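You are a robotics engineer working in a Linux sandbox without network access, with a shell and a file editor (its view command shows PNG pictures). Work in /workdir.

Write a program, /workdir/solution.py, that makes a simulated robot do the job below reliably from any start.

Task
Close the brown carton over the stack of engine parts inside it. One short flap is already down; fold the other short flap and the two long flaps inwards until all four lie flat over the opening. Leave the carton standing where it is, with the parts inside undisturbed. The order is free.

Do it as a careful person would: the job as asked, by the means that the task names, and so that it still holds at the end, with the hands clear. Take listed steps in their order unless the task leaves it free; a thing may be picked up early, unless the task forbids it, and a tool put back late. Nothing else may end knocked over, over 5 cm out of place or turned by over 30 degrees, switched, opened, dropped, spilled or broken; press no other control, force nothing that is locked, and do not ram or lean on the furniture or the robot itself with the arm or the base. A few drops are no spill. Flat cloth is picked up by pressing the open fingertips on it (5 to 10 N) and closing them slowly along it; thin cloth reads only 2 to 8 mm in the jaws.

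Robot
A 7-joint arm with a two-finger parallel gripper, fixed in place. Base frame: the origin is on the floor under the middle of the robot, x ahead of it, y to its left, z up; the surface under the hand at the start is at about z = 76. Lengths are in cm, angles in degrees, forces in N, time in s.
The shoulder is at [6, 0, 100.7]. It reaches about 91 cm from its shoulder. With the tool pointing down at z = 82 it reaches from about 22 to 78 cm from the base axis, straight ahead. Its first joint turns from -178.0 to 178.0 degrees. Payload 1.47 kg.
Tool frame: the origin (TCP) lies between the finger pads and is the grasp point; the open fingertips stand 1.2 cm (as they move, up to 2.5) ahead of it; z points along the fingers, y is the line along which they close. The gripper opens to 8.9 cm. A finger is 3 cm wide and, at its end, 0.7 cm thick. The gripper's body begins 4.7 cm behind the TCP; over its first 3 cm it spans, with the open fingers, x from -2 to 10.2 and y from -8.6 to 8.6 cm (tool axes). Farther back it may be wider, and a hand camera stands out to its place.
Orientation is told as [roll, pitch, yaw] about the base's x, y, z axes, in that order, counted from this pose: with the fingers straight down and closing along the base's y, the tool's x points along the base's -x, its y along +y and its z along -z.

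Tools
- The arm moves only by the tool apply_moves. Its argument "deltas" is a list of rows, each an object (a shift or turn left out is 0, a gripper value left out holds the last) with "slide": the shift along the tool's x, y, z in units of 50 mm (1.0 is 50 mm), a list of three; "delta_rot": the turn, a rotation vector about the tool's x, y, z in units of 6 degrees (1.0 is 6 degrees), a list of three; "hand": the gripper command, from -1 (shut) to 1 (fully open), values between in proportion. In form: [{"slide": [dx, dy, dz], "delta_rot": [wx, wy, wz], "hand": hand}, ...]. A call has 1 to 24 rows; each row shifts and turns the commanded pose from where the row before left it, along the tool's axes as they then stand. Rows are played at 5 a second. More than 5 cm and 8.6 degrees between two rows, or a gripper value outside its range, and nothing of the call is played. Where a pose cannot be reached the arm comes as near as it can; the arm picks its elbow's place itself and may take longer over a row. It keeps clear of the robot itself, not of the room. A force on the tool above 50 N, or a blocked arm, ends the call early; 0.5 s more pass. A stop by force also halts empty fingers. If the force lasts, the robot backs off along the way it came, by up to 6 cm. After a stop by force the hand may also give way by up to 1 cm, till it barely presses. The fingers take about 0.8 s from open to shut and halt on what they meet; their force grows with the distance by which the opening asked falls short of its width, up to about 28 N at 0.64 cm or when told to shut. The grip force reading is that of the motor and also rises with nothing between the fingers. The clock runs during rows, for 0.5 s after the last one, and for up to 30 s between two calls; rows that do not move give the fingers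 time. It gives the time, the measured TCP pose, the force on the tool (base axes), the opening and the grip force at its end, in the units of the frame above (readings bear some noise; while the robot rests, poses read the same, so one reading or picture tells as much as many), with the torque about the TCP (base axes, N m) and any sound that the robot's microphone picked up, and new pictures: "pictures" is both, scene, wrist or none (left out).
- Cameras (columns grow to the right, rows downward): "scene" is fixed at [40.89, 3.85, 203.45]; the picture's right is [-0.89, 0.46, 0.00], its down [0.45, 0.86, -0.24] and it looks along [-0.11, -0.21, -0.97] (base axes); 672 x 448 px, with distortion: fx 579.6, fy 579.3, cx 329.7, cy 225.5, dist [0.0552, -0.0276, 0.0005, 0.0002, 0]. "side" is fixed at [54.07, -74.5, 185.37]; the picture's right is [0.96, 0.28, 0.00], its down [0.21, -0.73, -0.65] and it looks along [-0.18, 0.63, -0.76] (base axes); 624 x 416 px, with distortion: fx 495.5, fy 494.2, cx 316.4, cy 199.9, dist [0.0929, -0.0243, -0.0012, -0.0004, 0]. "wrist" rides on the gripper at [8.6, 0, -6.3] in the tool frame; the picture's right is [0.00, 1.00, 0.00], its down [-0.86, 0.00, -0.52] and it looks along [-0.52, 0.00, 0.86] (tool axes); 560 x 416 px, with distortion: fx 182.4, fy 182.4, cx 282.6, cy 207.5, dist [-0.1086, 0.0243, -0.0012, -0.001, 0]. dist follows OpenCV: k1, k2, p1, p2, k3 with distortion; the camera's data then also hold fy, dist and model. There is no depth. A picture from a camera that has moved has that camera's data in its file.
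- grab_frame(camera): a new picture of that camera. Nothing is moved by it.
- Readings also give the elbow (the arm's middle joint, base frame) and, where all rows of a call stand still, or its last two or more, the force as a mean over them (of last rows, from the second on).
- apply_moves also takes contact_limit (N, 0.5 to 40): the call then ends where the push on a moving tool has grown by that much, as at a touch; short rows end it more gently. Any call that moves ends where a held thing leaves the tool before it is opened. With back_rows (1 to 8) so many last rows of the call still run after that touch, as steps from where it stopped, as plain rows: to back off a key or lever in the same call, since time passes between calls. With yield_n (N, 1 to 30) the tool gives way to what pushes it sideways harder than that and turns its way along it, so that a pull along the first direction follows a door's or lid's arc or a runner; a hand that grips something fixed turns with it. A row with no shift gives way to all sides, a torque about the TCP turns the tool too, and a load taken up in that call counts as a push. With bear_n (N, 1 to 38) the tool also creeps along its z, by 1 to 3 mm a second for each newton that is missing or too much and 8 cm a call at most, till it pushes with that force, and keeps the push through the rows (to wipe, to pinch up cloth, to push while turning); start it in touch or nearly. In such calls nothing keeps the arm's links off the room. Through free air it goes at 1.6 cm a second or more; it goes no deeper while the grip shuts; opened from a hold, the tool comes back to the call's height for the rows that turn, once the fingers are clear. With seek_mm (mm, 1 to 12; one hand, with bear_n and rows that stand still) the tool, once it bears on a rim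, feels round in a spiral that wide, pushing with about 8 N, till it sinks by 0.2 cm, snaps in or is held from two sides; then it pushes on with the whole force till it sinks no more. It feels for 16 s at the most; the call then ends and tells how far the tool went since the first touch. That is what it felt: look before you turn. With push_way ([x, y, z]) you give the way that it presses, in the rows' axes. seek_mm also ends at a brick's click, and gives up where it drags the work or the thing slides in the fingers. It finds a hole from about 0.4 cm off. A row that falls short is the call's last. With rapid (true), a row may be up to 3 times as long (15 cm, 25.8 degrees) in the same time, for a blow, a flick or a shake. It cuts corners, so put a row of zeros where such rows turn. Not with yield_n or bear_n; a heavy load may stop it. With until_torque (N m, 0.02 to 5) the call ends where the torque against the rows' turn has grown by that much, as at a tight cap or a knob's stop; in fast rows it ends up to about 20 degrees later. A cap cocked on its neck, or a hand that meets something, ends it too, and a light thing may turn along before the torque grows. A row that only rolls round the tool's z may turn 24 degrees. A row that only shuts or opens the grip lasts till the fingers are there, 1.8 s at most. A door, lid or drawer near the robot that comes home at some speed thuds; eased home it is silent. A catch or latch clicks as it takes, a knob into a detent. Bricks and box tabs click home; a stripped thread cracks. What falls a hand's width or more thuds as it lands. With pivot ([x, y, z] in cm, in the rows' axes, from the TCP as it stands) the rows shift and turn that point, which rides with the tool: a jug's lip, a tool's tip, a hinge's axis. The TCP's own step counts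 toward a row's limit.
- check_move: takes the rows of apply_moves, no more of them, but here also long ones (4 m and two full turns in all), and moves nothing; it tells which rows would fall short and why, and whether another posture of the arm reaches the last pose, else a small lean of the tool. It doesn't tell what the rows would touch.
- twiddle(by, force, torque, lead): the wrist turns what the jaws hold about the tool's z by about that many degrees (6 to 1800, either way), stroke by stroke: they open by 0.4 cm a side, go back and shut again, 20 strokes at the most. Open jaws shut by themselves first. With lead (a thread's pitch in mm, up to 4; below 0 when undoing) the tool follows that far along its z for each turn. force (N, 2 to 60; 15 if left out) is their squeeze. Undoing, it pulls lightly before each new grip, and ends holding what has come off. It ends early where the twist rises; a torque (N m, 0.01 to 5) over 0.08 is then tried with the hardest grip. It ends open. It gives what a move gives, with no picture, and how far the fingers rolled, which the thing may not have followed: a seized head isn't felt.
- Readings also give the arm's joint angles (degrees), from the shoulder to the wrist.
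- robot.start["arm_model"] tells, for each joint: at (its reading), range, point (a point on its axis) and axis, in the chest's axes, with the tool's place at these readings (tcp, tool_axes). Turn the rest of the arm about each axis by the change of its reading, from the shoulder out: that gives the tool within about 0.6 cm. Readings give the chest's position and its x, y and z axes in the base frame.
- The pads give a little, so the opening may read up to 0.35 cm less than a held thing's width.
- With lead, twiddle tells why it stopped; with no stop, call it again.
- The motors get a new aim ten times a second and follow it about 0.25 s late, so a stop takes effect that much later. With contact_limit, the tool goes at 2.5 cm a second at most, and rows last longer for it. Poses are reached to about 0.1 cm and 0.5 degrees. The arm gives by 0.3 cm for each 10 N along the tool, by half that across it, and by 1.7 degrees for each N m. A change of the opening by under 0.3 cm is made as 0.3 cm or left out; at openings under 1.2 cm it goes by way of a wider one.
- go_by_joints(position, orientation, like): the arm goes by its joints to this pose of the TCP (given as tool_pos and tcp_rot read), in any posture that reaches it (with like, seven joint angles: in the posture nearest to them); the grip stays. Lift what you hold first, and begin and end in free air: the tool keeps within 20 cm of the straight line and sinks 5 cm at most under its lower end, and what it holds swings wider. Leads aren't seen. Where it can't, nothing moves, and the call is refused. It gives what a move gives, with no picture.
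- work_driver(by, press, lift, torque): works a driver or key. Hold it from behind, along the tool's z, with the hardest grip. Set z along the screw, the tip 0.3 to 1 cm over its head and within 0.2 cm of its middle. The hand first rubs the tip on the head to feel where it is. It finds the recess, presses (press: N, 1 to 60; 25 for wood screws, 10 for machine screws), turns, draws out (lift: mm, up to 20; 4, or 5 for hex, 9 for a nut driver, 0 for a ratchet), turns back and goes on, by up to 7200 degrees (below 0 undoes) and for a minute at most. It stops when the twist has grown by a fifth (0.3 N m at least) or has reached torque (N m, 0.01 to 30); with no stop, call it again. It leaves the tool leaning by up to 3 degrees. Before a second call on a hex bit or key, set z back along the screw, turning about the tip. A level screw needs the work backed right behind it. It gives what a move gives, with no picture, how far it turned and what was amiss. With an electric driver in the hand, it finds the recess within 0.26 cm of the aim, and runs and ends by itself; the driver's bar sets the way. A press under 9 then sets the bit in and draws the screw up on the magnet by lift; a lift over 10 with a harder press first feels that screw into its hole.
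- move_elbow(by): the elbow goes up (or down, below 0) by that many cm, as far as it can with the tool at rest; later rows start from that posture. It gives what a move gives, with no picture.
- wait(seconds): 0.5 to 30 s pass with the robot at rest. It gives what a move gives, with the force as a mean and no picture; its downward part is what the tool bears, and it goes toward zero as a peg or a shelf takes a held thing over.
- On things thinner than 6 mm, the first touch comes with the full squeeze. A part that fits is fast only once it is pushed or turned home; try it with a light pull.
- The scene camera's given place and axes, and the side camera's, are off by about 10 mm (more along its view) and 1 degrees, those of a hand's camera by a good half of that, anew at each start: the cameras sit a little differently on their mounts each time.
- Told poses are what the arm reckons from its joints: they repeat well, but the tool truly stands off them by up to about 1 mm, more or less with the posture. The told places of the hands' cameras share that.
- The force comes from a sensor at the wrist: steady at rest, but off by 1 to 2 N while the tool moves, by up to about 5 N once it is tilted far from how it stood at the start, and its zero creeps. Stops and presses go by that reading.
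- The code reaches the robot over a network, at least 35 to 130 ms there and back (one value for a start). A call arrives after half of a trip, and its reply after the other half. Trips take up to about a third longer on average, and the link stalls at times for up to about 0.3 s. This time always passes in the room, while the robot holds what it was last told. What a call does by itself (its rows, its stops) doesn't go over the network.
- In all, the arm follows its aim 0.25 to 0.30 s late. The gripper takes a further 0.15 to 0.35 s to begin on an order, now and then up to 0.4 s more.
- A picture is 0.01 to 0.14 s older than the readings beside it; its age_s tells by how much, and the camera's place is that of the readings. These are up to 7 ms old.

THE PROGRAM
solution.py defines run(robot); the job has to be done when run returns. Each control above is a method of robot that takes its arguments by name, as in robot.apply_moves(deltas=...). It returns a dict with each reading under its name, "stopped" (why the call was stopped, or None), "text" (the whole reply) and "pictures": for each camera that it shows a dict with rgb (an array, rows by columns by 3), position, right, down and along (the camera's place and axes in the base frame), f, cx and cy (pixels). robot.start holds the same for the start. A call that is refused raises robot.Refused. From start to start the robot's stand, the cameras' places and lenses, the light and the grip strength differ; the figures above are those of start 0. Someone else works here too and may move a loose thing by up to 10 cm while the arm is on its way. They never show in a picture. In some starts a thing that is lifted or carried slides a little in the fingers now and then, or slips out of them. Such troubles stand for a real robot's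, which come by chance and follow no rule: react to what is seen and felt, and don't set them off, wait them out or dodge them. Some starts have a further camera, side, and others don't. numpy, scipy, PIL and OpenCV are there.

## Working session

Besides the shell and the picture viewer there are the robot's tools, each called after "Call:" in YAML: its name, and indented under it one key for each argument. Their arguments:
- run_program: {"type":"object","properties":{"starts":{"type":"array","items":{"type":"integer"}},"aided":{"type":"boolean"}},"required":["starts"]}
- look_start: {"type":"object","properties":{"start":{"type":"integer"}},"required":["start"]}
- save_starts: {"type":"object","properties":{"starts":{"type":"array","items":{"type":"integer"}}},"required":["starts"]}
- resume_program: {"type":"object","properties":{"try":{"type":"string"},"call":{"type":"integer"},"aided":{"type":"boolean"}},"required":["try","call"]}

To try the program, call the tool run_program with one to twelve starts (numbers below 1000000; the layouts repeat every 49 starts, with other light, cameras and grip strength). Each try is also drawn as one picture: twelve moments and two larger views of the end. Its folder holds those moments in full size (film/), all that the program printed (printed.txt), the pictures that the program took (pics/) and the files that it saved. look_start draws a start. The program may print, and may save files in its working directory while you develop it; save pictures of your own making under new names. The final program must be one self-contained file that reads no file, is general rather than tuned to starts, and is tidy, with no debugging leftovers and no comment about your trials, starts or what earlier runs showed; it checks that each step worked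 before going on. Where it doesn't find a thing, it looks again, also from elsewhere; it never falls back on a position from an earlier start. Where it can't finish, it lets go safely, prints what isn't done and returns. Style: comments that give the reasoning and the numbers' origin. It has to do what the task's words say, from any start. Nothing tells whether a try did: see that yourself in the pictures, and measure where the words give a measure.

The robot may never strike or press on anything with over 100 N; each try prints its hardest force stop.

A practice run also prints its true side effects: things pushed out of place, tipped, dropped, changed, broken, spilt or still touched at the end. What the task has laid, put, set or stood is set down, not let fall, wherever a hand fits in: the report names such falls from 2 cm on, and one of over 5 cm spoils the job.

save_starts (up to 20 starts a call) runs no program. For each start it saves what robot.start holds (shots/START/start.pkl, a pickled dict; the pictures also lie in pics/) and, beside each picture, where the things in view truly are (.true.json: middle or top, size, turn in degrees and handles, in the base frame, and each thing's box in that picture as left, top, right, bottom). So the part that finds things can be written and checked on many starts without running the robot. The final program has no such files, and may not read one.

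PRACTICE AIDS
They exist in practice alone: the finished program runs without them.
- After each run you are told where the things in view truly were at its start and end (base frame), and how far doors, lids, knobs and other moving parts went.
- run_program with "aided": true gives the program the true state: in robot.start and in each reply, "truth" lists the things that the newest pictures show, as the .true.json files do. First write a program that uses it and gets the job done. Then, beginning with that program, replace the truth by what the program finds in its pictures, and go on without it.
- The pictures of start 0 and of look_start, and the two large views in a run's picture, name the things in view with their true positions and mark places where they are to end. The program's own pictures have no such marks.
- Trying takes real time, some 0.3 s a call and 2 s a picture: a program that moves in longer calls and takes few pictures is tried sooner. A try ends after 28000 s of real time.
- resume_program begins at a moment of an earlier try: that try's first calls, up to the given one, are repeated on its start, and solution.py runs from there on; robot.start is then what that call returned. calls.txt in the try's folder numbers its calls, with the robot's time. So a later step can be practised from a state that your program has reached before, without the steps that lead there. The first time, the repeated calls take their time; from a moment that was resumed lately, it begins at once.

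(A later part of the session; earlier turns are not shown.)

Call:
run_program:
  starts: [101,102,103,104,105,106,2718,31415,64007,271828,606060,987654]

```text
start 101: the program ran to its end; ended at 131 s after 52 calls; force stops 0; side effects: none; picture: runs/015_start101/film.png
truly, at the start (base frame, cm): left carton flap middle [42.4, -12.0, 114.1], turned to 110.0 degrees (shut 0.0, open 200.0); back carton flap middle [68.1, 0.8, 108.4], turned to 180.3 degrees (shut 0.0, open 200.0); front carton flap middle [59.9, -34.8, 108.4], turned to 180.3 degrees (shut 0.0, open 200.0)
truly, at the end (base frame, cm): left carton flap middle [50.7, -14.0, 108.1], turned to -0.0 degrees (shut 0.0, open 200.0); back carton flap middle [65.4, -10.9, 108.5], turned to -0.0 degrees (shut 0.0, open 200.0); front carton flap middle [62.6, -23.1, 108.5], turned to -0.0 degrees (shut 0.0, open 200.0); right carton flap middle [77.3, -20.1, 108.1], turned to -0.0 degrees (shut 0.0, open 200.0)
truly, parts that move: left carton flap turns from 0 (shut) to 200 (open) degrees: 110 at the start, -0 to 110 on the way, -0 at the end; back carton flap turns from 0 (shut) to 200 (open) degrees: 180.3 at the start, -0 to 181 on the way, -0 at the end; front carton flap turns from 0 (shut) to 200 (open) degrees: 180.3 at the start, -0 to 180.6 on the way, -0 at the end; right carton flap turns from 0 (shut) to 200 (open) degrees: -0 at the start, -0 to -0 on the way, -0 at the end; main bearing ring turns from 0 (shut) to 360 (open) degrees: 0 at the start, 0 to 0 on the way, 0 at the end; connecting rod turns from 0 (shut) to 360 (open) degrees: 0 at the start, 0 to 0 on the way, 0 at the end
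All four flaps lie flat and the hand is clear.

start 102: the program ran to its end; ended at 131 s after 50 calls; force stops 0; side effects: none; picture: runs/015_start102/film.png
truly, at the start (base frame, cm): left carton flap middle [37.4, -7.0, 114.1], turned to 110.0 degrees (shut 0.0, open 200.0); back carton flap middle [63.1, 5.8, 108.4], turned to 180.3 degrees (shut 0.0, open 200.0); front carton flap middle [54.9, -29.8, 108.4], turned to 180.3 degrees (shut 0.0, open 200.0)
truly, at the end (base frame, cm): left carton flap middle [45.7, -9.0, 108.1], turned to -0.0 degrees (shut 0.0, open 200.0); back carton flap middle [60.4, -5.9, 108.5], turned to -0.0 degrees (shut 0.0, open 200.0); front carton flap middle [57.6, -18.1, 108.5], turned to -0.0 degrees (shut 0.0, open 200.0); right carton flap middle [72.3, -15.1, 108.1], turned to -0.0 degrees (shut 0.0, open 200.0)
truly, parts that move: left carton flap turns from 0 (shut) to 200 (open) degrees: 110 at the start, -0 to 110 on the way, -0 at the end; back carton flap turns from 0 (shut) to 200 (open) degrees: 180.3 at the start, -0 to 181 on the way, -0 at the end; front carton flap turns from 0 (shut) to 200 (open) degrees: 180.3 at the start, -0 to 180.5 on the way, -0 at the end; right carton flap turns from 0 (shut) to 200 (open) degrees: -0 at the start, -0 to -0 on the way, -0 at the end; main bearing ring turns from 0 (shut) to 360 (open) degrees: 0 at the start, 0 to 0 on the way, 0 at the end; connecting rod turns from 0 (shut) to 360 (open) degrees: 0 at the start, 0 to 0 on the way, 0 at the end
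All four flaps lie flat and the hand is clear.

start 103: the program ran to its end; ended at 142 s after 53 calls; force stops 0; side effects: none; picture: runs/015_start103/film.png
truly, at the start (base frame, cm): left carton flap middle [37.4, -12.0, 114.1], turned to 110.0 degrees (shut 0.0, open 200.0); back carton flap middle [63.1, 0.8, 108.4], turned to 180.3 degrees (shut 0.0, open 200.0); front carton flap middle [54.9, -34.8, 108.4], turned to 180.3 degrees (shut 0.0, open 200.0)
truly, at the end (base frame, cm): left carton flap middle [45.7, -14.0, 108.1], turned to -0.0 degrees (shut 0.0, open 200.0); back carton flap middle [60.4, -10.9, 108.5], turned to -0.0 degrees (shut 0.0, open 200.0); front carton flap middle [57.6, -23.1, 108.5], turned to -0.0 degrees (shut 0.0, open 200.0); right carton flap middle [72.2, -20.1, 108.1], turned to -0.0 degrees (shut 0.0, open 200.0)
truly, parts that move: left carton flap turns from 0 (shut) to 200 (open) degrees: 110 at the start, -0 to 110 on the way, -0 at the end; back carton flap turns from 0 (shut) to 200 (open) degrees: 180.3 at the start, -0 to 181.1 on the way, -0 at the end; front carton flap turns from 0 (shut) to 200 (open) degrees: 180.3 at the start, -0 to 180.6 on the way, -0 at the end; right carton flap turns from 0 (shut) to 200 (open) degrees: -0 at the start, -0 to -0 on the way, -0 at the end; main bearing ring turns from 0 (shut) to 360 (open) degrees: 0 at the start, 0 to 0 on the way, 0 at the end; connecting rod turns from 0 (shut) to 360 (open) degrees: 0 at the start, 0 to 0 on the way, 0 at the end
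All four flaps lie flat and the hand is clear.

start 104: the program ran to its end; ended at 135 s after 53 calls; force stops 0; side effects: none; picture: runs/015_start104/film.png
truly, at the start (base frame, cm): left carton flap middle [32.4, -17.0, 114.1], turned to 110.0 degrees (shut 0.0, open 200.0); back carton flap middle [58.1, -4.2, 108.4], turned to 180.3 degrees (shut 0.0, open 200.0); front carton flap middle [49.9, -39.8, 108.4], turned to 180.3 degrees (shut 0.0, open 200.0)
truly, at the end (base frame, cm): left carton flap middle [40.7, -19.0, 108.1], turned to -0.0 degrees (shut 0.0, open 200.0); back carton flap middle [55.4, -15.9, 108.5], turned to -0.0 degrees (shut 0.0, open 200.0); front carton flap middle [52.6, -28.1, 108.5], turned to -0.0 degrees (shut 0.0, open 200.0); right carton flap middle [67.2, -25.1, 108.1], turned to -0.0 degrees (shut 0.0, open 200.0)
truly, parts that move: left carton flap turns from 0 (shut) to 200 (open) degrees: 110 at the start, -0 to 110 on the way, -0 at the end; back carton flap turns from 0 (shut) to 200 (open) degrees: 180.3 at the start, -0 to 181.1 on the way, -0 at the end; front carton flap turns from 0 (shut) to 200 (open) degrees: 180.3 at the start, -0 to 180.6 on the way, -0 at the end; right carton flap turns from 0 (shut) to 200 (open) degrees: -0 at the start, -0 to -0 on the way, -0 at the end; main bearing ring turns from 0 (shut) to 360 (open) degrees: 0 at the start, 0 to 0 on the way, 0 at the end; connecting rod turns from 0 (shut) to 360 (open) degrees: 0 at the start, 0 to 0 on the way, 0 at the end
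All four flaps lie flat and the hand is clear.

start 105: the program ran to its end; ended at 133 s after 53 calls; force stops 0; side effects: none; picture: runs/015_start105/film.png
truly, at the start (base frame, cm): left carton flap middle [33.7, -12.3, 114.4], turned to 97.7 degrees (shut 0.0, open 200.0); back carton flap middle [58.1, 0.8, 108.4], turned to 180.4 degrees (shut 0.0, open 200.0); front carton flap middle [49.9, -34.8, 108.4], turned to 180.4 degrees (shut 0.0, open 200.0)
truly, at the end (base frame, cm): left carton flap middle [40.7, -13.9, 108.1], turned to -0.0 degrees (shut 0.0, open 200.0); back carton flap middle [55.4, -10.9, 108.5], turned to -0.0 degrees (shut 0.0, open 200.0); front carton flap middle [52.6, -23.1, 108.5], turned to -0.0 degrees (shut 0.0, open 200.0); right carton flap middle [67.2, -20.1, 108.1], turned to -0.0 degrees (shut 0.0, open 200.0)
truly, parts that move: left carton flap turns from 0 (shut) to 200 (open) degrees: 97.7 at the start, -0 to 97.7 on the way, -0 at the end; back carton flap turns from 0 (shut) to 200 (open) degrees: 180.4 at the start, -0 to 181.1 on the way, -0 at the end; front carton flap turns from 0 (shut) to 200 (open) degrees: 180.4 at the start, -0 to 180.7 on the way, -0 at the end; right carton flap turns from 0 (shut) to 200 (open) degrees: -0 at the start, -0 to -0 on the way, -0 at the end; main bearing ring turns from 0 (shut) to 360 (open) degrees: 0 at the start, 0 to 0 on the way, 0 at the end; connecting rod turns from 0 (shut) to 360 (open) degrees: 0 at the start, 0 to 0 on the way, 0 at the end
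All four flaps lie flat and the hand is clear.

start 106: the program ran to its end; ended at 131 s after 52 calls; force stops 0; side effects: none; picture: runs/015_start106/film.png
truly, at the start (base frame, cm): left carton flap middle [37.4, -17.0, 114.1], turned to 110.0 degrees (shut 0.0, open 200.0); back carton flap middle [63.1, -4.2, 108.4], turned to 180.3 degrees (shut 0.0, open 200.0); front carton flap middle [54.9, -39.8, 108.4], turned to 180.3 degrees (shut 0.0, open 200.0)
truly, at the end (base frame, cm): left carton flap middle [45.7, -19.0, 108.1], turned to -0.0 degrees (shut 0.0, open 200.0); back carton flap middle [60.4, -15.9, 108.5], turned to -0.0 degrees (shut 0.0, open 200.0); front carton flap middle [57.6, -28.1, 108.5], turned to -0.0 degrees (shut 0.0, open 200.0); right carton flap middle [72.2, -25.1, 108.1], turned to -0.0 degrees (shut 0.0, open 200.0)
truly, parts that move: left carton flap turns from 0 (shut) to 200 (open) degrees: 110 at the start, -0 to 110 on the way, -0 at the end; back carton flap turns from 0 (shut) to 200 (open) degrees: 180.3 at the start, -0 to 181 on the way, -0 at the end; front carton flap turns from 0 (shut) to 200 (open) degrees: 180.3 at the start, -0 to 180.6 on the way, -0 at the end; right carton flap turns from 0 (shut) to 200 (open) degrees: -0 at the start, -0 to -0 on the way, -0 at the end; main bearing ring turns from 0 (shut) to 360 (open) degrees: 0 at the start, 0 to 0 on the way, 0 at the end; connecting rod turns from 0 (shut) to 360 (open) degrees: 0 at the start, 0 to 0 on the way, 0 at the end
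All four flaps lie flat and the hand is clear.

start 2718: the program ran to its end; ended at 133 s after 53 calls; force stops 0; side effects: none; picture: runs/015_start2718/film.png
truly, at the start (base frame, cm): left carton flap middle [37.4, -12.0, 114.1], turned to 110.0 degrees (shut 0.0, open 200.0); back carton flap middle [63.1, 0.8, 108.4], turned to 180.3 degrees (shut 0.0, open 200.0); front carton flap middle [54.9, -34.8, 108.4], turned to 180.3 degrees (shut 0.0, open 200.0)
truly, at the end (base frame, cm): left carton flap middle [45.7, -14.0, 108.1], turned to -0.0 degrees (shut 0.0, open 200.0); back carton flap middle [60.4, -10.9, 108.5], turned to -0.0 degrees (shut 0.0, open 200.0); front carton flap middle [57.6, -23.1, 108.5], turned to -0.0 degrees (shut 0.0, open 200.0); right carton flap middle [72.2, -20.1, 108.1], turned to -0.0 degrees (shut 0.0, open 200.0)
truly, parts that move: left carton flap turns from 0 (shut) to 200 (open) degrees: 110 at the start, -0 to 110 on the way, -0 at the end; back carton flap turns from 0 (shut) to 200 (open) degrees: 180.3 at the start, -0 to 181.1 on the way, -0 at the end; front carton flap turns from 0 (shut) to 200 (open) degrees: 180.3 at the start, -0 to 180.6 on the way, -0 at the end; right carton flap turns from 0 (shut) to 200 (open) degrees: -0 at the start, -0 to -0 on the way, -0 at the end; main bearing ring turns from 0 (shut) to 360 (open) degrees: 0 at the start, 0 to 0 on the way, 0 at the end; connecting rod turns from 0 (shut) to 360 (open) degrees: 0 at the start, 0 to 0 on the way, 0 at the end
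All four flaps lie flat and the hand is clear.

start 31415: the program ran to its end; ended at 133 s after 53 calls; force stops 0; side effects: none; picture: runs/015_start31415/film.png
truly, at the start (base frame, cm): left carton flap middle [32.4, -17.0, 114.1], turned to 110.0 degrees (shut 0.0, open 200.0); back carton flap middle [58.1, -4.2, 108.4], turned to 180.3 degrees (shut 0.0, open 200.0); front carton flap middle [49.9, -39.8, 108.4], turned to 180.3 degrees (shut 0.0, open 200.0)
truly, at the end (base frame, cm): left carton flap middle [40.7, -18.9, 108.1], turned to -0.0 degrees (shut 0.0, open 200.0); back carton flap middle [55.4, -15.9, 108.5], turned to -0.0 degrees (shut 0.0, open 200.0); front carton flap middle [52.6, -28.1, 108.5], turned to -0.0 degrees (shut 0.0, open 200.0); right carton flap middle [67.2, -25.1, 108.1], turned to -0.0 degrees (shut 0.0, open 200.0)
truly, parts that move: left carton flap turns from 0 (shut) to 200 (open) degrees: 110 at the start, -0 to 110 on the way, -0 at the end; back carton flap turns from 0 (shut) to 200 (open) degrees: 180.3 at the start, -0 to 181.1 on the way, -0 at the end; front carton flap turns from 0 (shut) to 200 (open) degrees: 180.3 at the start, -0 to 180.6 on the way, -0 at the end; right carton flap turns from 0 (shut) to 200 (open) degrees: -0 at the start, -0 to -0 on the way, -0 at the end; main bearing ring turns from 0 (shut) to 360 (open) degrees: 0 at the start, 0 to 0 on the way, 0 at the end; connecting rod turns from 0 (shut) to 360 (open) degrees: 0 at the start, 0 to 0 on the way, 0 at the end
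All four flaps lie flat and the hand is clear.

start 64007: the program ran to its end; ended at 130 s after 52 calls; force stops 0; side effects: none; picture: runs/015_start64007/film.png
truly, at the start (base frame, cm): left carton flap middle [33.7, -12.3, 114.4], turned to 97.7 degrees (shut 0.0, open 200.0); back carton flap middle [58.1, 0.8, 108.4], turned to 180.4 degrees (shut 0.0, open 200.0); front carton flap middle [49.9, -34.8, 108.4], turned to 180.4 degrees (shut 0.0, open 200.0); right carton flap middle [67.2, -20.1, 108.1], turned to -0.0 degrees (shut 0.0, open 200.0)
truly, at the end (base frame, cm): left carton flap middle [40.7, -13.9, 108.1], turned to -0.0 degrees (shut 0.0, open 200.0); back carton flap middle [55.4, -10.9, 108.5], turned to -0.0 degrees (shut 0.0, open 200.0); front carton flap middle [52.6, -23.1, 108.5], turned to -0.0 degrees (shut 0.0, open 200.0); right carton flap middle [67.2, -20.1, 108.1], turned to -0.0 degrees (shut 0.0, open 200.0)
truly, parts that move: left carton flap turns from 0 (shut) to 200 (open) degrees: 97.7 at the start, -0 to 97.7 on the way, -0 at the end; back carton flap turns from 0 (shut) to 200 (open) degrees: 180.4 at the start, -0 to 181.1 on the way, -0 at the end; front carton flap turns from 0 (shut) to 200 (open) degrees: 180.4 at the start, -0 to 180.7 on the way, -0 at the end; right carton flap turns from 0 (shut) to 200 (open) degrees: -0 at the start, -0 to -0 on the way, -0 at the end; main bearing ring turns from 0 (shut) to 360 (open) degrees: 0 at the start, 0 to 0 on the way, 0 at the end; connecting rod turns from 0 (shut) to 360 (open) degrees: 0 at the start, 0 to 0 on the way, 0 at the end
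All four flaps lie flat and the hand is clear.

start 271828: the program ran to its end; ended at 136 s after 53 calls; force stops 0; side effects: none; picture: runs/015_start271828/film.png
truly, at the start (base frame, cm): left carton flap middle [37.4, -17.0, 114.1], turned to 110.0 degrees (shut 0.0, open 200.0); back carton flap middle [63.1, -4.2, 108.4], turned to 180.3 degrees (shut 0.0, open 200.0); front carton flap middle [54.9, -39.8, 108.4], turned to 180.3 degrees (shut 0.0, open 200.0)
truly, at the end (base frame, cm): left carton flap middle [45.7, -19.0, 108.1], turned to -0.0 degrees (shut 0.0, open 200.0); back carton flap middle [60.4, -15.9, 108.5], turned to -0.0 degrees (shut 0.0, open 200.0); front carton flap middle [57.6, -28.1, 108.5], turned to -0.0 degrees (shut 0.0, open 200.0); right carton flap middle [72.2, -25.1, 108.1], turned to -0.0 degrees (shut 0.0, open 200.0)
truly, parts that move: left carton flap turns from 0 (shut) to 200 (open) degrees: 110 at the start, -0 to 110 on the way, -0 at the end; back carton flap turns from 0 (shut) to 200 (open) degrees: 180.3 at the start, -0 to 181.1 on the way, -0 at the end; front carton flap turns from 0 (shut) to 200 (open) degrees: 180.3 at the start, -0 to 180.6 on the way, -0 at the end; right carton flap turns from 0 (shut) to 200 (open) degrees: -0 at the start, -0 to -0 on the way, -0 at the end; main bearing ring turns from 0 (shut) to 360 (open) degrees: 0 at the start, 0 to 0 on the way, 0 at the end; connecting rod turns from 0 (shut) to 360 (open) degrees: 0 at the start, 0 to 0 on the way, 0 at the end
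All four flaps lie flat and the hand is clear.

start 606060: the program ran to its end; ended at 132 s after 53 calls; force stops 0; side effects: none; picture: runs/015_start606060/film.png
truly, at the start (base frame, cm): left carton flap middle [37.4, -12.0, 114.1], turned to 110.0 degrees (shut 0.0, open 200.0); back carton flap middle [63.1, 0.8, 108.4], turned to 180.3 degrees (shut 0.0, open 200.0); front carton flap middle [54.9, -34.8, 108.4], turned to 180.3 degrees (shut 0.0, open 200.0)
truly, at the end (base frame, cm): left carton flap middle [45.7, -14.0, 108.1], turned to -0.0 degrees (shut 0.0, open 200.0); back carton flap middle [60.4, -10.9, 108.5], turned to -0.0 degrees (shut 0.0, open 200.0); front carton flap middle [57.6, -23.1, 108.5], turned to -0.0 degrees (shut 0.0, open 200.0); right carton flap middle [72.3, -20.1, 108.1], turned to -0.0 degrees (shut 0.0, open 200.0)
truly, parts that move: left carton flap turns from 0 (shut) to 200 (open) degrees: 110 at the start, -0 to 110 on the way, -0 at the end; back carton flap turns from 0 (shut) to 200 (open) degrees: 180.3 at the start, -0 to 181.1 on the way, -0 at the end; front carton flap turns from 0 (shut) to 200 (open) degrees: 180.3 at the start, -0 to 180.6 on the way, -0 at the end; right carton flap turns from 0 (shut) to 200 (open) degrees: -0 at the start, -0 to -0 on the way, -0 at the end; main bearing ring turns from 0 (shut) to 360 (open) degrees: 0 at the start, 0 to 0 on the way, 0 at the end; connecting rod turns from 0 (shut) to 360 (open) degrees: 0 at the start, 0 to 0 on the way, 0 at the end
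All four flaps lie flat and the hand is clear.

start 987654: the program ran to its end; ended at 139 s after 53 calls; force stops 0; side effects: none; picture: runs/015_start987654/film.png
truly, at the start (base frame, cm): left carton flap middle [37.4, -7.0, 114.1], turned to 110.0 degrees (shut 0.0, open 200.0); back carton flap middle [63.1, 5.8, 108.4], turned to 180.3 degrees (shut 0.0, open 200.0); front carton flap middle [54.9, -29.8, 108.4], turned to 180.3 degrees (shut 0.0, open 200.0)
truly, at the end (base frame, cm): left carton flap middle [45.7, -9.0, 108.1], turned to -0.0 degrees (shut 0.0, open 200.0); back carton flap middle [60.4, -5.9, 108.5], turned to -0.0 degrees (shut 0.0, open 200.0); front carton flap middle [57.6, -18.1, 108.5], turned to -0.0 degrees (shut 0.0, open 200.0); right carton flap middle [72.3, -15.1, 108.1], turned to -0.0 degrees (shut 0.0, open 200.0)
truly, parts that move: left carton flap turns from 0 (shut) to 200 (open) degrees: 110 at the start, -0 to 110 on the way, -0 at the end; back carton flap turns from 0 (shut) to 200 (open) degrees: 180.3 at the start, -0 to 181.1 on the way, -0 at the end; front carton flap turns from 0 (shut) to 200 (open) degrees: 180.3 at the start, -0 to 180.6 on the way, -0 at the end; right carton flap turns from 0 (shut) to 200 (open) degrees: -0 at the start, -0 to -0 on the way, -0 at the end; main bearing ring turns from 0 (shut) to 360 (open) degrees: 0 at the start, 0 to 0 on the way, 0 at the end; connecting rod turns from 0 (shut) to 360 (open) degrees: 0 at the start, 0 to 0 on the way, 0 at the end
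All four flaps lie flat and the hand is clear.
```

```bash
cd /workdir && cat > dev/ends.py <<'EOF'
import sys,glob,cv2,numpy as np
ims=[]
for r in sorted(glob.glob(sys.argv[1])):
    im=cv2.resize(cv2.imread(sorted(glob.glob(r+'/film/*.png'))[-1]),(360,240),interpolation=cv2.INTER_AREA)
    cv2.putText(im,r.split('start')[1],(5,20),0,0.6,(0,255,255),2); ims.append(im)
cv2.imwrite('m.png',np.vstack([np.hstack(ims[i:i+4]) for i in range(0,len(ims),4)]))
EOF
python3 dev/ends.py 'runs/015_*'
```

```text
(no output)
```

View /workdir/m.png

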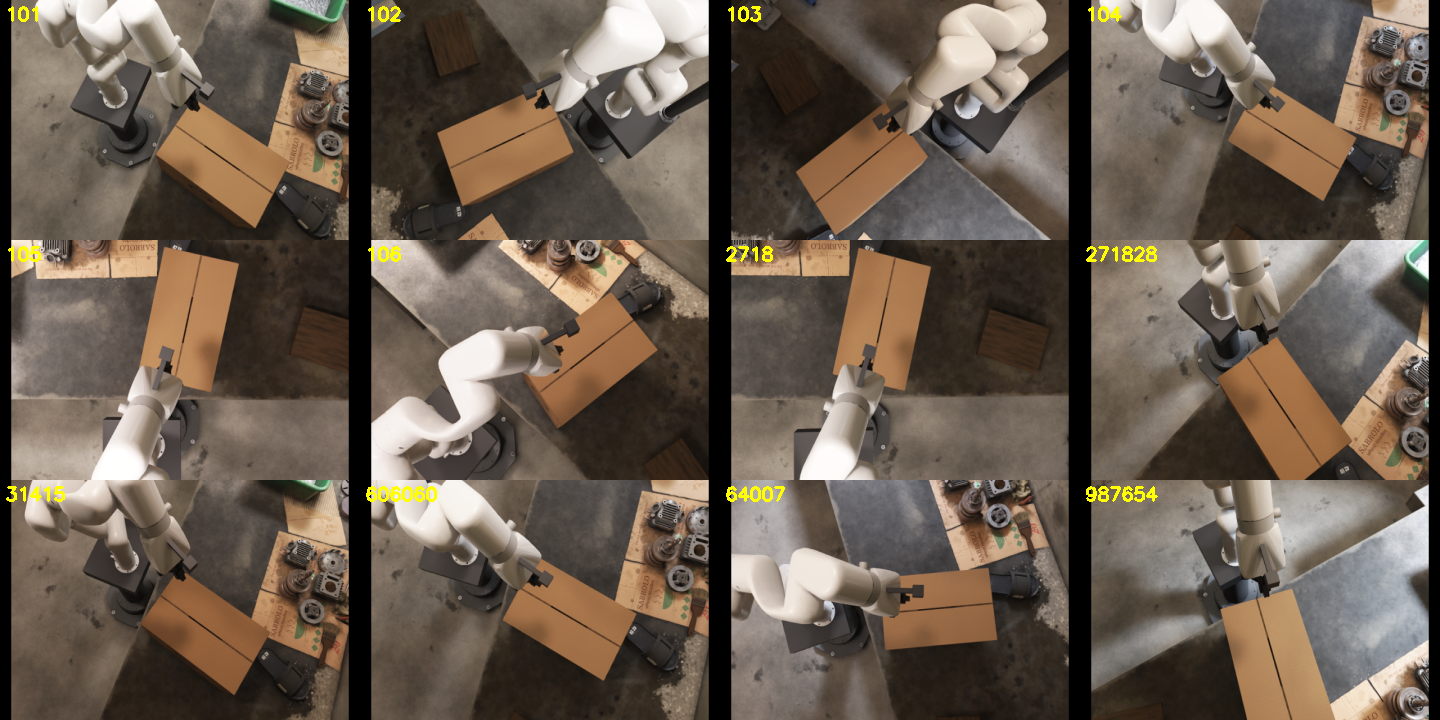

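Call:
run_program:
  starts: [29,59,500001,28,207,318,4429,15540,86651,397762,708873,819984]

```text
start 29: the program ran to its end; ended at 131 s after 52 calls; force stops 0; side effects: none; picture: runs/016_start29/film.png
truly, at the start (base frame, cm): left carton flap middle [33.7, -12.3, 114.4], turned to 97.7 degrees (shut 0.0, open 200.0); back carton flap middle [58.1, 0.8, 108.4], turned to 180.4 degrees (shut 0.0, open 200.0); front carton flap middle [49.9, -34.8, 108.4], turned to 180.4 degrees (shut 0.0, open 200.0); right carton flap middle [67.2, -20.1, 108.1], turned to -0.0 degrees (shut 0.0, open 200.0)
truly, at the end (base frame, cm): left carton flap middle [40.7, -13.9, 108.1], turned to -0.0 degrees (shut 0.0, open 200.0); back carton flap middle [55.4, -10.9, 108.5], turned to -0.0 degrees (shut 0.0, open 200.0); front carton flap middle [52.6, -23.1, 108.5], turned to -0.0 degrees (shut 0.0, open 200.0); right carton flap middle [67.2, -20.1, 108.1], turned to -0.0 degrees (shut 0.0, open 200.0)
truly, parts that move: left carton flap turns from 0 (shut) to 200 (open) degrees: 97.7 at the start, -0 to 97.7 on the way, -0 at the end; back carton flap turns from 0 (shut) to 200 (open) degrees: 180.4 at the start, -0 to 181.1 on the way, -0 at the end; front carton flap turns from 0 (shut) to 200 (open) degrees: 180.4 at the start, -0 to 180.7 on the way, -0 at the end; right carton flap turns from 0 (shut) to 200 (open) degrees: -0 at the start, -0 to -0 on the way, -0 at the end; main bearing ring turns from 0 (shut) to 360 (open) degrees: 0 at the start, 0 to 0 on the way, 0 at the end; connecting rod turns from 0 (shut) to 360 (open) degrees: 0 at the start, 0 to 0 on the way, 0 at the end
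All four flaps lie flat and the hand is clear.

start 59: the program ran to its end; ended at 133 s after 52 calls; force stops 0; side effects: none; picture: runs/016_start59/film.png
truly, at the start (base frame, cm): left carton flap middle [37.4, -7.0, 114.1], turned to 110.0 degrees (shut 0.0, open 200.0); back carton flap middle [63.1, 5.8, 108.4], turned to 180.3 degrees (shut 0.0, open 200.0); front carton flap middle [54.9, -29.8, 108.4], turned to 180.3 degrees (shut 0.0, open 200.0)
truly, at the end (base frame, cm): left carton flap middle [45.8, -8.9, 108.1], turned to -0.0 degrees (shut 0.0, open 200.0); back carton flap middle [60.4, -5.9, 108.5], turned to -0.0 degrees (shut 0.0, open 200.0); front carton flap middle [57.6, -18.1, 108.5], turned to -0.0 degrees (shut 0.0, open 200.0); right carton flap middle [72.3, -15.1, 108.1], turned to -0.0 degrees (shut 0.0, open 200.0)
truly, parts that move: left carton flap turns from 0 (shut) to 200 (open) degrees: 110 at the start, -0 to 110 on the way, -0 at the end; back carton flap turns from 0 (shut) to 200 (open) degrees: 180.3 at the start, -0 to 181.1 on the way, -0 at the end; front carton flap turns from 0 (shut) to 200 (open) degrees: 180.3 at the start, 0 to 180.6 on the way, -0 at the end; right carton flap turns from 0 (shut) to 200 (open) degrees: -0 at the start, -0 to -0 on the way, -0 at the end; main bearing ring turns from 0 (shut) to 360 (open) degrees: 0 at the start, 0 to 0 on the way, 0 at the end; connecting rod turns from 0 (shut) to 360 (open) degrees: 0 at the start, 0 to 0 on the way, 0 at the end
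All four flaps lie flat and the hand is clear.

start 500001: the program ran to its end; ended at 130 s after 52 calls; force stops 0; side effects: none; picture: runs/016_start500001/film.png
truly, at the start (base frame, cm): left carton flap middle [37.4, -12.0, 114.1], turned to 110.0 degrees (shut 0.0, open 200.0); back carton flap middle [63.1, 0.8, 108.4], turned to 180.3 degrees (shut 0.0, open 200.0); front carton flap middle [54.9, -34.8, 108.4], turned to 180.3 degrees (shut 0.0, open 200.0)
truly, at the end (base frame, cm): left carton flap middle [45.7, -14.0, 108.1], turned to -0.0 degrees (shut 0.0, open 200.0); back carton flap middle [60.4, -10.9, 108.5], turned to -0.0 degrees (shut 0.0, open 200.0); front carton flap middle [57.6, -23.1, 108.5], turned to -0.0 degrees (shut 0.0, open 200.0); right carton flap middle [72.3, -20.1, 108.1], turned to -0.0 degrees (shut 0.0, open 200.0)
truly, parts that move: left carton flap turns from 0 (shut) to 200 (open) degrees: 110 at the start, -0 to 110 on the way, -0 at the end; back carton flap turns from 0 (shut) to 200 (open) degrees: 180.3 at the start, -0 to 181 on the way, -0 at the end; front carton flap turns from 0 (shut) to 200 (open) degrees: 180.3 at the start, -0 to 180.6 on the way, -0 at the end; right carton flap turns from 0 (shut) to 200 (open) degrees: -0 at the start, -0 to -0 on the way, -0 at the end; main bearing ring turns from 0 (shut) to 360 (open) degrees: 0 at the start, 0 to 0 on the way, 0 at the end; connecting rod turns from 0 (shut) to 360 (open) degrees: 0 at the start, 0 to 0 on the way, 0 at the end
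All four flaps lie flat and the hand is clear.

start 28: the program ran to its end; ended at 135 s after 53 calls; force stops 0; side effects: none; picture: runs/016_start28/film.png
truly, at the start (base frame, cm): left carton flap middle [37.4, -12.0, 114.1], turned to 110.0 degrees (shut 0.0, open 200.0); back carton flap middle [63.1, 0.8, 108.4], turned to 180.3 degrees (shut 0.0, open 200.0); front carton flap middle [54.9, -34.8, 108.4], turned to 180.3 degrees (shut 0.0, open 200.0)
truly, at the end (base frame, cm): left carton flap middle [45.8, -13.9, 108.1], turned to -0.0 degrees (shut 0.0, open 200.0); back carton flap middle [60.4, -10.9, 108.5], turned to -0.0 degrees (shut 0.0, open 200.0); front carton flap middle [57.6, -23.1, 108.5], turned to -0.0 degrees (shut 0.0, open 200.0); right carton flap middle [72.3, -20.1, 108.1], turned to -0.0 degrees (shut 0.0, open 200.0)
truly, parts that move: left carton flap turns from 0 (shut) to 200 (open) degrees: 110 at the start, -0 to 110 on the way, -0 at the end; back carton flap turns from 0 (shut) to 200 (open) degrees: 180.3 at the start, -0 to 181.1 on the way, -0 at the end; front carton flap turns from 0 (shut) to 200 (open) degrees: 180.3 at the start, -0 to 180.6 on the way, -0 at the end; right carton flap turns from 0 (shut) to 200 (open) degrees: -0 at the start, -0 to -0 on the way, -0 at the end; main bearing ring turns from 0 (shut) to 360 (open) degrees: 0 at the start, 0 to 0 on the way, 0 at the end; connecting rod turns from 0 (shut) to 360 (open) degrees: 0 at the start, 0 to 0 on the way, 0 at the end
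All four flaps lie flat and the hand is clear.

start 207: the program ran to its end; ended at 136 s after 53 calls; force stops 0; side effects: none; picture: runs/016_start207/film.png
truly, at the start (base frame, cm): left carton flap middle [37.4, -12.0, 114.1], turned to 110.0 degrees (shut 0.0, open 200.0); back carton flap middle [63.1, 0.8, 108.4], turned to 180.3 degrees (shut 0.0, open 200.0); front carton flap middle [54.9, -34.8, 108.4], turned to 180.3 degrees (shut 0.0, open 200.0)
truly, at the end (base frame, cm): left carton flap middle [45.7, -14.0, 108.1], turned to -0.0 degrees (shut 0.0, open 200.0); back carton flap middle [60.4, -10.9, 108.5], turned to -0.0 degrees (shut 0.0, open 200.0); front carton flap middle [57.6, -23.1, 108.5], turned to -0.0 degrees (shut 0.0, open 200.0); right carton flap middle [72.3, -20.1, 108.1], turned to -0.0 degrees (shut 0.0, open 200.0)
truly, parts that move: left carton flap turns from 0 (shut) to 200 (open) degrees: 110 at the start, -0 to 110 on the way, -0 at the end; back carton flap turns from 0 (shut) to 200 (open) degrees: 180.3 at the start, -0 to 181.1 on the way, -0 at the end; front carton flap turns from 0 (shut) to 200 (open) degrees: 180.3 at the start, -0 to 180.6 on the way, -0 at the end; right carton flap turns from 0 (shut) to 200 (open) degrees: -0 at the start, -0 to -0 on the way, -0 at the end; main bearing ring turns from 0 (shut) to 360 (open) degrees: 0 at the start, 0 to 0 on the way, 0 at the end; connecting rod turns from 0 (shut) to 360 (open) degrees: 0 at the start, 0 to 0 on the way, 0 at the end
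All four flaps lie flat and the hand is clear.

start 318: the program ran to its end; ended at 134 s after 52 calls; force stops 0; side effects: none; picture: runs/016_start318/film.png
truly, at the start (base frame, cm): left carton flap middle [33.7, -12.3, 114.4], turned to 97.7 degrees (shut 0.0, open 200.0); back carton flap middle [58.1, 0.8, 108.4], turned to 180.4 degrees (shut 0.0, open 200.0); front carton flap middle [49.9, -34.8, 108.4], turned to 180.4 degrees (shut 0.0, open 200.0)
truly, at the end (base frame, cm): left carton flap middle [40.7, -13.9, 108.1], turned to -0.0 degrees (shut 0.0, open 200.0); back carton flap middle [55.4, -10.9, 108.5], turned to -0.0 degrees (shut 0.0, open 200.0); front carton flap middle [52.6, -23.1, 108.5], turned to -0.0 degrees (shut 0.0, open 200.0); right carton flap middle [67.2, -20.1, 108.1], turned to -0.0 degrees (shut 0.0, open 200.0)
truly, parts that move: left carton flap turns from 0 (shut) to 200 (open) degrees: 97.7 at the start, -0 to 97.7 on the way, -0 at the end; back carton flap turns from 0 (shut) to 200 (open) degrees: 180.4 at the start, -0 to 181.1 on the way, -0 at the end; front carton flap turns from 0 (shut) to 200 (open) degrees: 180.4 at the start, -0 to 180.7 on the way, -0 at the end; right carton flap turns from 0 (shut) to 200 (open) degrees: -0 at the start, -0 to -0 on the way, -0 at the end; main bearing ring turns from 0 (shut) to 360 (open) degrees: 0 at the start, 0 to 0 on the way, 0 at the end; connecting rod turns from 0 (shut) to 360 (open) degrees: 0 at the start, 0 to 0 on the way, 0 at the end
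All four flaps lie flat and the hand is clear.

start 4429: the program ran to its end; ended at 131 s after 53 calls; force stops 0; side effects: none; picture: runs/016_start4429/film.png
truly, at the start (base frame, cm): left carton flap middle [33.7, -12.3, 114.4], turned to 97.7 degrees (shut 0.0, open 200.0); back carton flap middle [58.1, 0.8, 108.4], turned to 180.4 degrees (shut 0.0, open 200.0); front carton flap middle [49.9, -34.8, 108.4], turned to 180.4 degrees (shut 0.0, open 200.0)
truly, at the end (base frame, cm): left carton flap middle [40.7, -13.9, 108.1], turned to -0.0 degrees (shut 0.0, open 200.0); back carton flap middle [55.4, -10.9, 108.5], turned to -0.0 degrees (shut 0.0, open 200.0); front carton flap middle [52.6, -23.1, 108.5], turned to -0.0 degrees (shut 0.0, open 200.0); right carton flap middle [67.2, -20.1, 108.1], turned to -0.0 degrees (shut 0.0, open 200.0)
truly, parts that move: left carton flap turns from 0 (shut) to 200 (open) degrees: 97.7 at the start, -0 to 97.7 on the way, -0 at the end; back carton flap turns from 0 (shut) to 200 (open) degrees: 180.4 at the start, -0 to 181.1 on the way, -0 at the end; front carton flap turns from 0 (shut) to 200 (open) degrees: 180.4 at the start, -0 to 180.7 on the way, -0 at the end; right carton flap turns from 0 (shut) to 200 (open) degrees: -0 at the start, -0 to -0 on the way, -0 at the end; main bearing ring turns from 0 (shut) to 360 (open) degrees: 0 at the start, 0 to 0 on the way, 0 at the end; connecting rod turns from 0 (shut) to 360 (open) degrees: 0 at the start, 0 to 0 on the way, 0 at the end
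All four flaps lie flat and the hand is clear.

start 15540: the program ran to its end; ended at 129 s after 52 calls; force stops 0; side effects: none; picture: runs/016_start15540/film.png
truly, at the start (base frame, cm): left carton flap middle [33.7, -12.3, 114.4], turned to 97.7 degrees (shut 0.0, open 200.0); back carton flap middle [58.1, 0.8, 108.4], turned to 180.4 degrees (shut 0.0, open 200.0); front carton flap middle [49.9, -34.8, 108.4], turned to 180.4 degrees (shut 0.0, open 200.0); right carton flap middle [67.2, -20.1, 108.1], turned to -0.0 degrees (shut 0.0, open 200.0)
truly, at the end (base frame, cm): left carton flap middle [40.7, -13.9, 108.1], turned to -0.0 degrees (shut 0.0, open 200.0); back carton flap middle [55.4, -10.9, 108.5], turned to -0.0 degrees (shut 0.0, open 200.0); front carton flap middle [52.6, -23.1, 108.5], turned to -0.0 degrees (shut 0.0, open 200.0); right carton flap middle [67.2, -20.1, 108.1], turned to -0.0 degrees (shut 0.0, open 200.0)
truly, parts that move: left carton flap turns from 0 (shut) to 200 (open) degrees: 97.7 at the start, -0 to 97.7 on the way, -0 at the end; back carton flap turns from 0 (shut) to 200 (open) degrees: 180.4 at the start, -0 to 181.1 on the way, -0 at the end; front carton flap turns from 0 (shut) to 200 (open) degrees: 180.4 at the start, -0 to 180.7 on the way, -0 at the end; right carton flap turns from 0 (shut) to 200 (open) degrees: -0 at the start, -0 to -0 on the way, -0 at the end; main bearing ring turns from 0 (shut) to 360 (open) degrees: 0 at the start, 0 to 0 on the way, 0 at the end; connecting rod turns from 0 (shut) to 360 (open) degrees: 0 at the start, 0 to 0 on the way, 0 at the end
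All four flaps lie flat and the hand is clear.

start 86651: the program ran to its end; ended at 131 s after 52 calls; force stops 0; side effects: none; picture: runs/016_start86651/film.png
truly, at the start (base frame, cm): left carton flap middle [33.7, -12.3, 114.4], turned to 97.7 degrees (shut 0.0, open 200.0); back carton flap middle [58.1, 0.8, 108.4], turned to 180.4 degrees (shut 0.0, open 200.0); front carton flap middle [49.9, -34.8, 108.4], turned to 180.4 degrees (shut 0.0, open 200.0)
truly, at the end (base frame, cm): left carton flap middle [40.7, -13.9, 108.1], turned to -0.0 degrees (shut 0.0, open 200.0); back carton flap middle [55.4, -10.9, 108.5], turned to -0.0 degrees (shut 0.0, open 200.0); front carton flap middle [52.6, -23.1, 108.5], turned to -0.0 degrees (shut 0.0, open 200.0); right carton flap middle [67.2, -20.1, 108.1], turned to -0.0 degrees (shut 0.0, open 200.0)
truly, parts that move: left carton flap turns from 0 (shut) to 200 (open) degrees: 97.7 at the start, -0 to 97.7 on the way, -0 at the end; back carton flap turns from 0 (shut) to 200 (open) degrees: 180.4 at the start, -0 to 181.1 on the way, -0 at the end; front carton flap turns from 0 (shut) to 200 (open) degrees: 180.4 at the start, -0 to 180.7 on the way, -0 at the end; right carton flap turns from 0 (shut) to 200 (open) degrees: -0 at the start, -0 to -0 on the way, -0 at the end; main bearing ring turns from 0 (shut) to 360 (open) degrees: 0 at the start, 0 to 0 on the way, 0 at the end; connecting rod turns from 0 (shut) to 360 (open) degrees: 0 at the start, 0 to 0 on the way, 0 at the end
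All four flaps lie flat and the hand is clear.

start 397762: the program ran to its end; ended at 130 s after 53 calls; force stops 0; side effects: none; picture: runs/016_start397762/film.png
truly, at the start (base frame, cm): left carton flap middle [33.7, -12.3, 114.4], turned to 97.7 degrees (shut 0.0, open 200.0); back carton flap middle [58.1, 0.8, 108.4], turned to 180.4 degrees (shut 0.0, open 200.0); front carton flap middle [49.9, -34.8, 108.4], turned to 180.4 degrees (shut 0.0, open 200.0); right carton flap middle [67.2, -20.1, 108.1], turned to -0.0 degrees (shut 0.0, open 200.0)
truly, at the end (base frame, cm): left carton flap middle [40.7, -13.9, 108.1], turned to -0.0 degrees (shut 0.0, open 200.0); back carton flap middle [55.4, -10.9, 108.5], turned to -0.0 degrees (shut 0.0, open 200.0); front carton flap middle [52.6, -23.1, 108.5], turned to -0.0 degrees (shut 0.0, open 200.0); right carton flap middle [67.2, -20.1, 108.1], turned to -0.0 degrees (shut 0.0, open 200.0)
truly, parts that move: left carton flap turns from 0 (shut) to 200 (open) degrees: 97.7 at the start, -0 to 97.7 on the way, -0 at the end; back carton flap turns from 0 (shut) to 200 (open) degrees: 180.4 at the start, -0 to 181.1 on the way, -0 at the end; front carton flap turns from 0 (shut) to 200 (open) degrees: 180.4 at the start, -0 to 180.7 on the way, -0 at the end; right carton flap turns from 0 (shut) to 200 (open) degrees: -0 at the start, -0 to -0 on the way, -0 at the end; main bearing ring turns from 0 (shut) to 360 (open) degrees: 0 at the start, 0 to 0 on the way, 0 at the end; connecting rod turns from 0 (shut) to 360 (open) degrees: 0 at the start, 0 to 0 on the way, 0 at the end
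All four flaps lie flat and the hand is clear.

start 708873: the program ran to its end; ended at 134 s after 52 calls; force stops 0; side effects: none; picture: runs/016_start708873/film.png
truly, at the start (base frame, cm): left carton flap middle [37.4, -7.0, 114.1], turned to 110.0 degrees (shut 0.0, open 200.0); back carton flap middle [63.1, 5.8, 108.4], turned to 180.3 degrees (shut 0.0, open 200.0); front carton flap middle [54.9, -29.8, 108.4], turned to 180.3 degrees (shut 0.0, open 200.0)
truly, at the end (base frame, cm): left carton flap middle [45.7, -8.9, 108.1], turned to -0.0 degrees (shut 0.0, open 200.0); back carton flap middle [60.4, -5.9, 108.5], turned to -0.0 degrees (shut 0.0, open 200.0); front carton flap middle [57.6, -18.1, 108.5], turned to -0.0 degrees (shut 0.0, open 200.0); right carton flap middle [72.3, -15.1, 108.1], turned to -0.0 degrees (shut 0.0, open 200.0)
truly, parts that move: left carton flap turns from 0 (shut) to 200 (open) degrees: 110 at the start, -0 to 110 on the way, -0 at the end; back carton flap turns from 0 (shut) to 200 (open) degrees: 180.3 at the start, -0 to 181 on the way, -0 at the end; front carton flap turns from 0 (shut) to 200 (open) degrees: 180.3 at the start, -0 to 180.6 on the way, -0 at the end; right carton flap turns from 0 (shut) to 200 (open) degrees: -0 at the start, -0 to -0 on the way, -0 at the end; main bearing ring turns from 0 (shut) to 360 (open) degrees: 0 at the start, 0 to 0 on the way, 0 at the end; connecting rod turns from 0 (shut) to 360 (open) degrees: 0 at the start, 0 to 0 on the way, 0 at the end
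All four flaps lie flat and the hand is clear.

start 819984: the program ran to its end; ended at 132 s after 53 calls; force stops 0; side effects: none; picture: runs/016_start819984/film.png
truly, at the start (base frame, cm): left carton flap middle [32.4, -17.0, 114.1], turned to 110.0 degrees (shut 0.0, open 200.0); back carton flap middle [58.1, -4.2, 108.4], turned to 180.3 degrees (shut 0.0, open 200.0); front carton flap middle [49.9, -39.8, 108.4], turned to 180.3 degrees (shut 0.0, open 200.0)
truly, at the end (base frame, cm): left carton flap middle [40.7, -18.9, 108.1], turned to -0.0 degrees (shut 0.0, open 200.0); back carton flap middle [55.4, -15.9, 108.5], turned to -0.0 degrees (shut 0.0, open 200.0); front carton flap middle [52.6, -28.1, 108.5], turned to -0.0 degrees (shut 0.0, open 200.0); right carton flap middle [67.2, -25.1, 108.1], turned to -0.0 degrees (shut 0.0, open 200.0)
truly, parts that move: left carton flap turns from 0 (shut) to 200 (open) degrees: 110 at the start, -0 to 110 on the way, -0 at the end; back carton flap turns from 0 (shut) to 200 (open) degrees: 180.3 at the start, -0 to 181.1 on the way, -0 at the end; front carton flap turns from 0 (shut) to 200 (open) degrees: 180.3 at the start, -0 to 180.6 on the way, -0 at the end; right carton flap turns from 0 (shut) to 200 (open) degrees: -0 at the start, -0 to -0 on the way, -0 at the end; main bearing ring turns from 0 (shut) to 360 (open) degrees: 0 at the start, 0 to 0 on the way, 0 at the end; connecting rod turns from 0 (shut) to 360 (open) degrees: 0 at the start, 0 to 0 on the way, 0 at the end
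All four flaps lie flat and the hand is clear.
```

```bash
cd /workdir && python3 dev/ends.py 'runs/016_*'; md5sum solution.py runs/016_start29/solution.py runs/015_start101/solution.py; cat runs/01[56]_*/printed.txt | sort | uniq -c
```

```text
5662bd6ef43a4b71ac36049b1247598f  solution.py
5662bd6ef43a4b71ac36049b1247598f  runs/016_start29/solution.py
5662bd6ef43a4b71ac36049b1247598f  runs/015_start101/solution.py
     24 All four flaps lie flat and the hand is clear.
```

View /workdir/m.png

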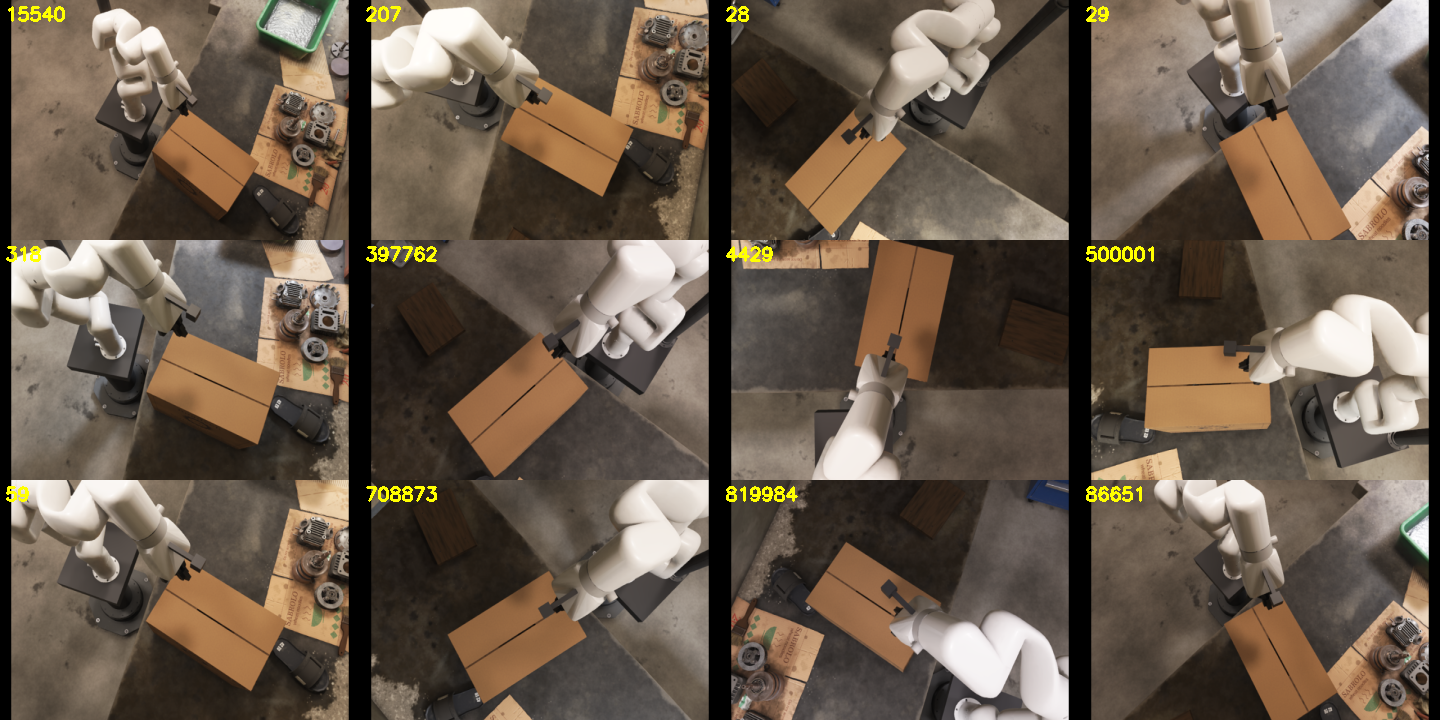

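```bash
cd /workdir && md5sum solution.py && python3 -c "import ast;ast.parse(open('solution.py').read());print('parses')" && wc -l solution.py && grep -nE "^(import|from) |open\(|truth|pickle|imwrite|\.save\(" solution.py; ls runs | tail -26
```

```text
5662bd6ef43a4b71ac36049b1247598f  solution.py
parses
665 solution.py
11:import cv2
12:import numpy as np
13:from scipy.optimize import least_squares
14:from scipy.spatial.transform import Rotation
014_start0
014_start37
015_start101
015_start102
015_start103
015_start104
015_start105
015_start106
015_start2718
015_start271828
015_start31415
015_start606060
015_start64007
015_start987654
016_start15540
016_start207
016_start28
016_start29
016_start318
016_start397762
016_start4429
016_start500001
016_start59
016_start708873
016_start819984
016_start86651
```

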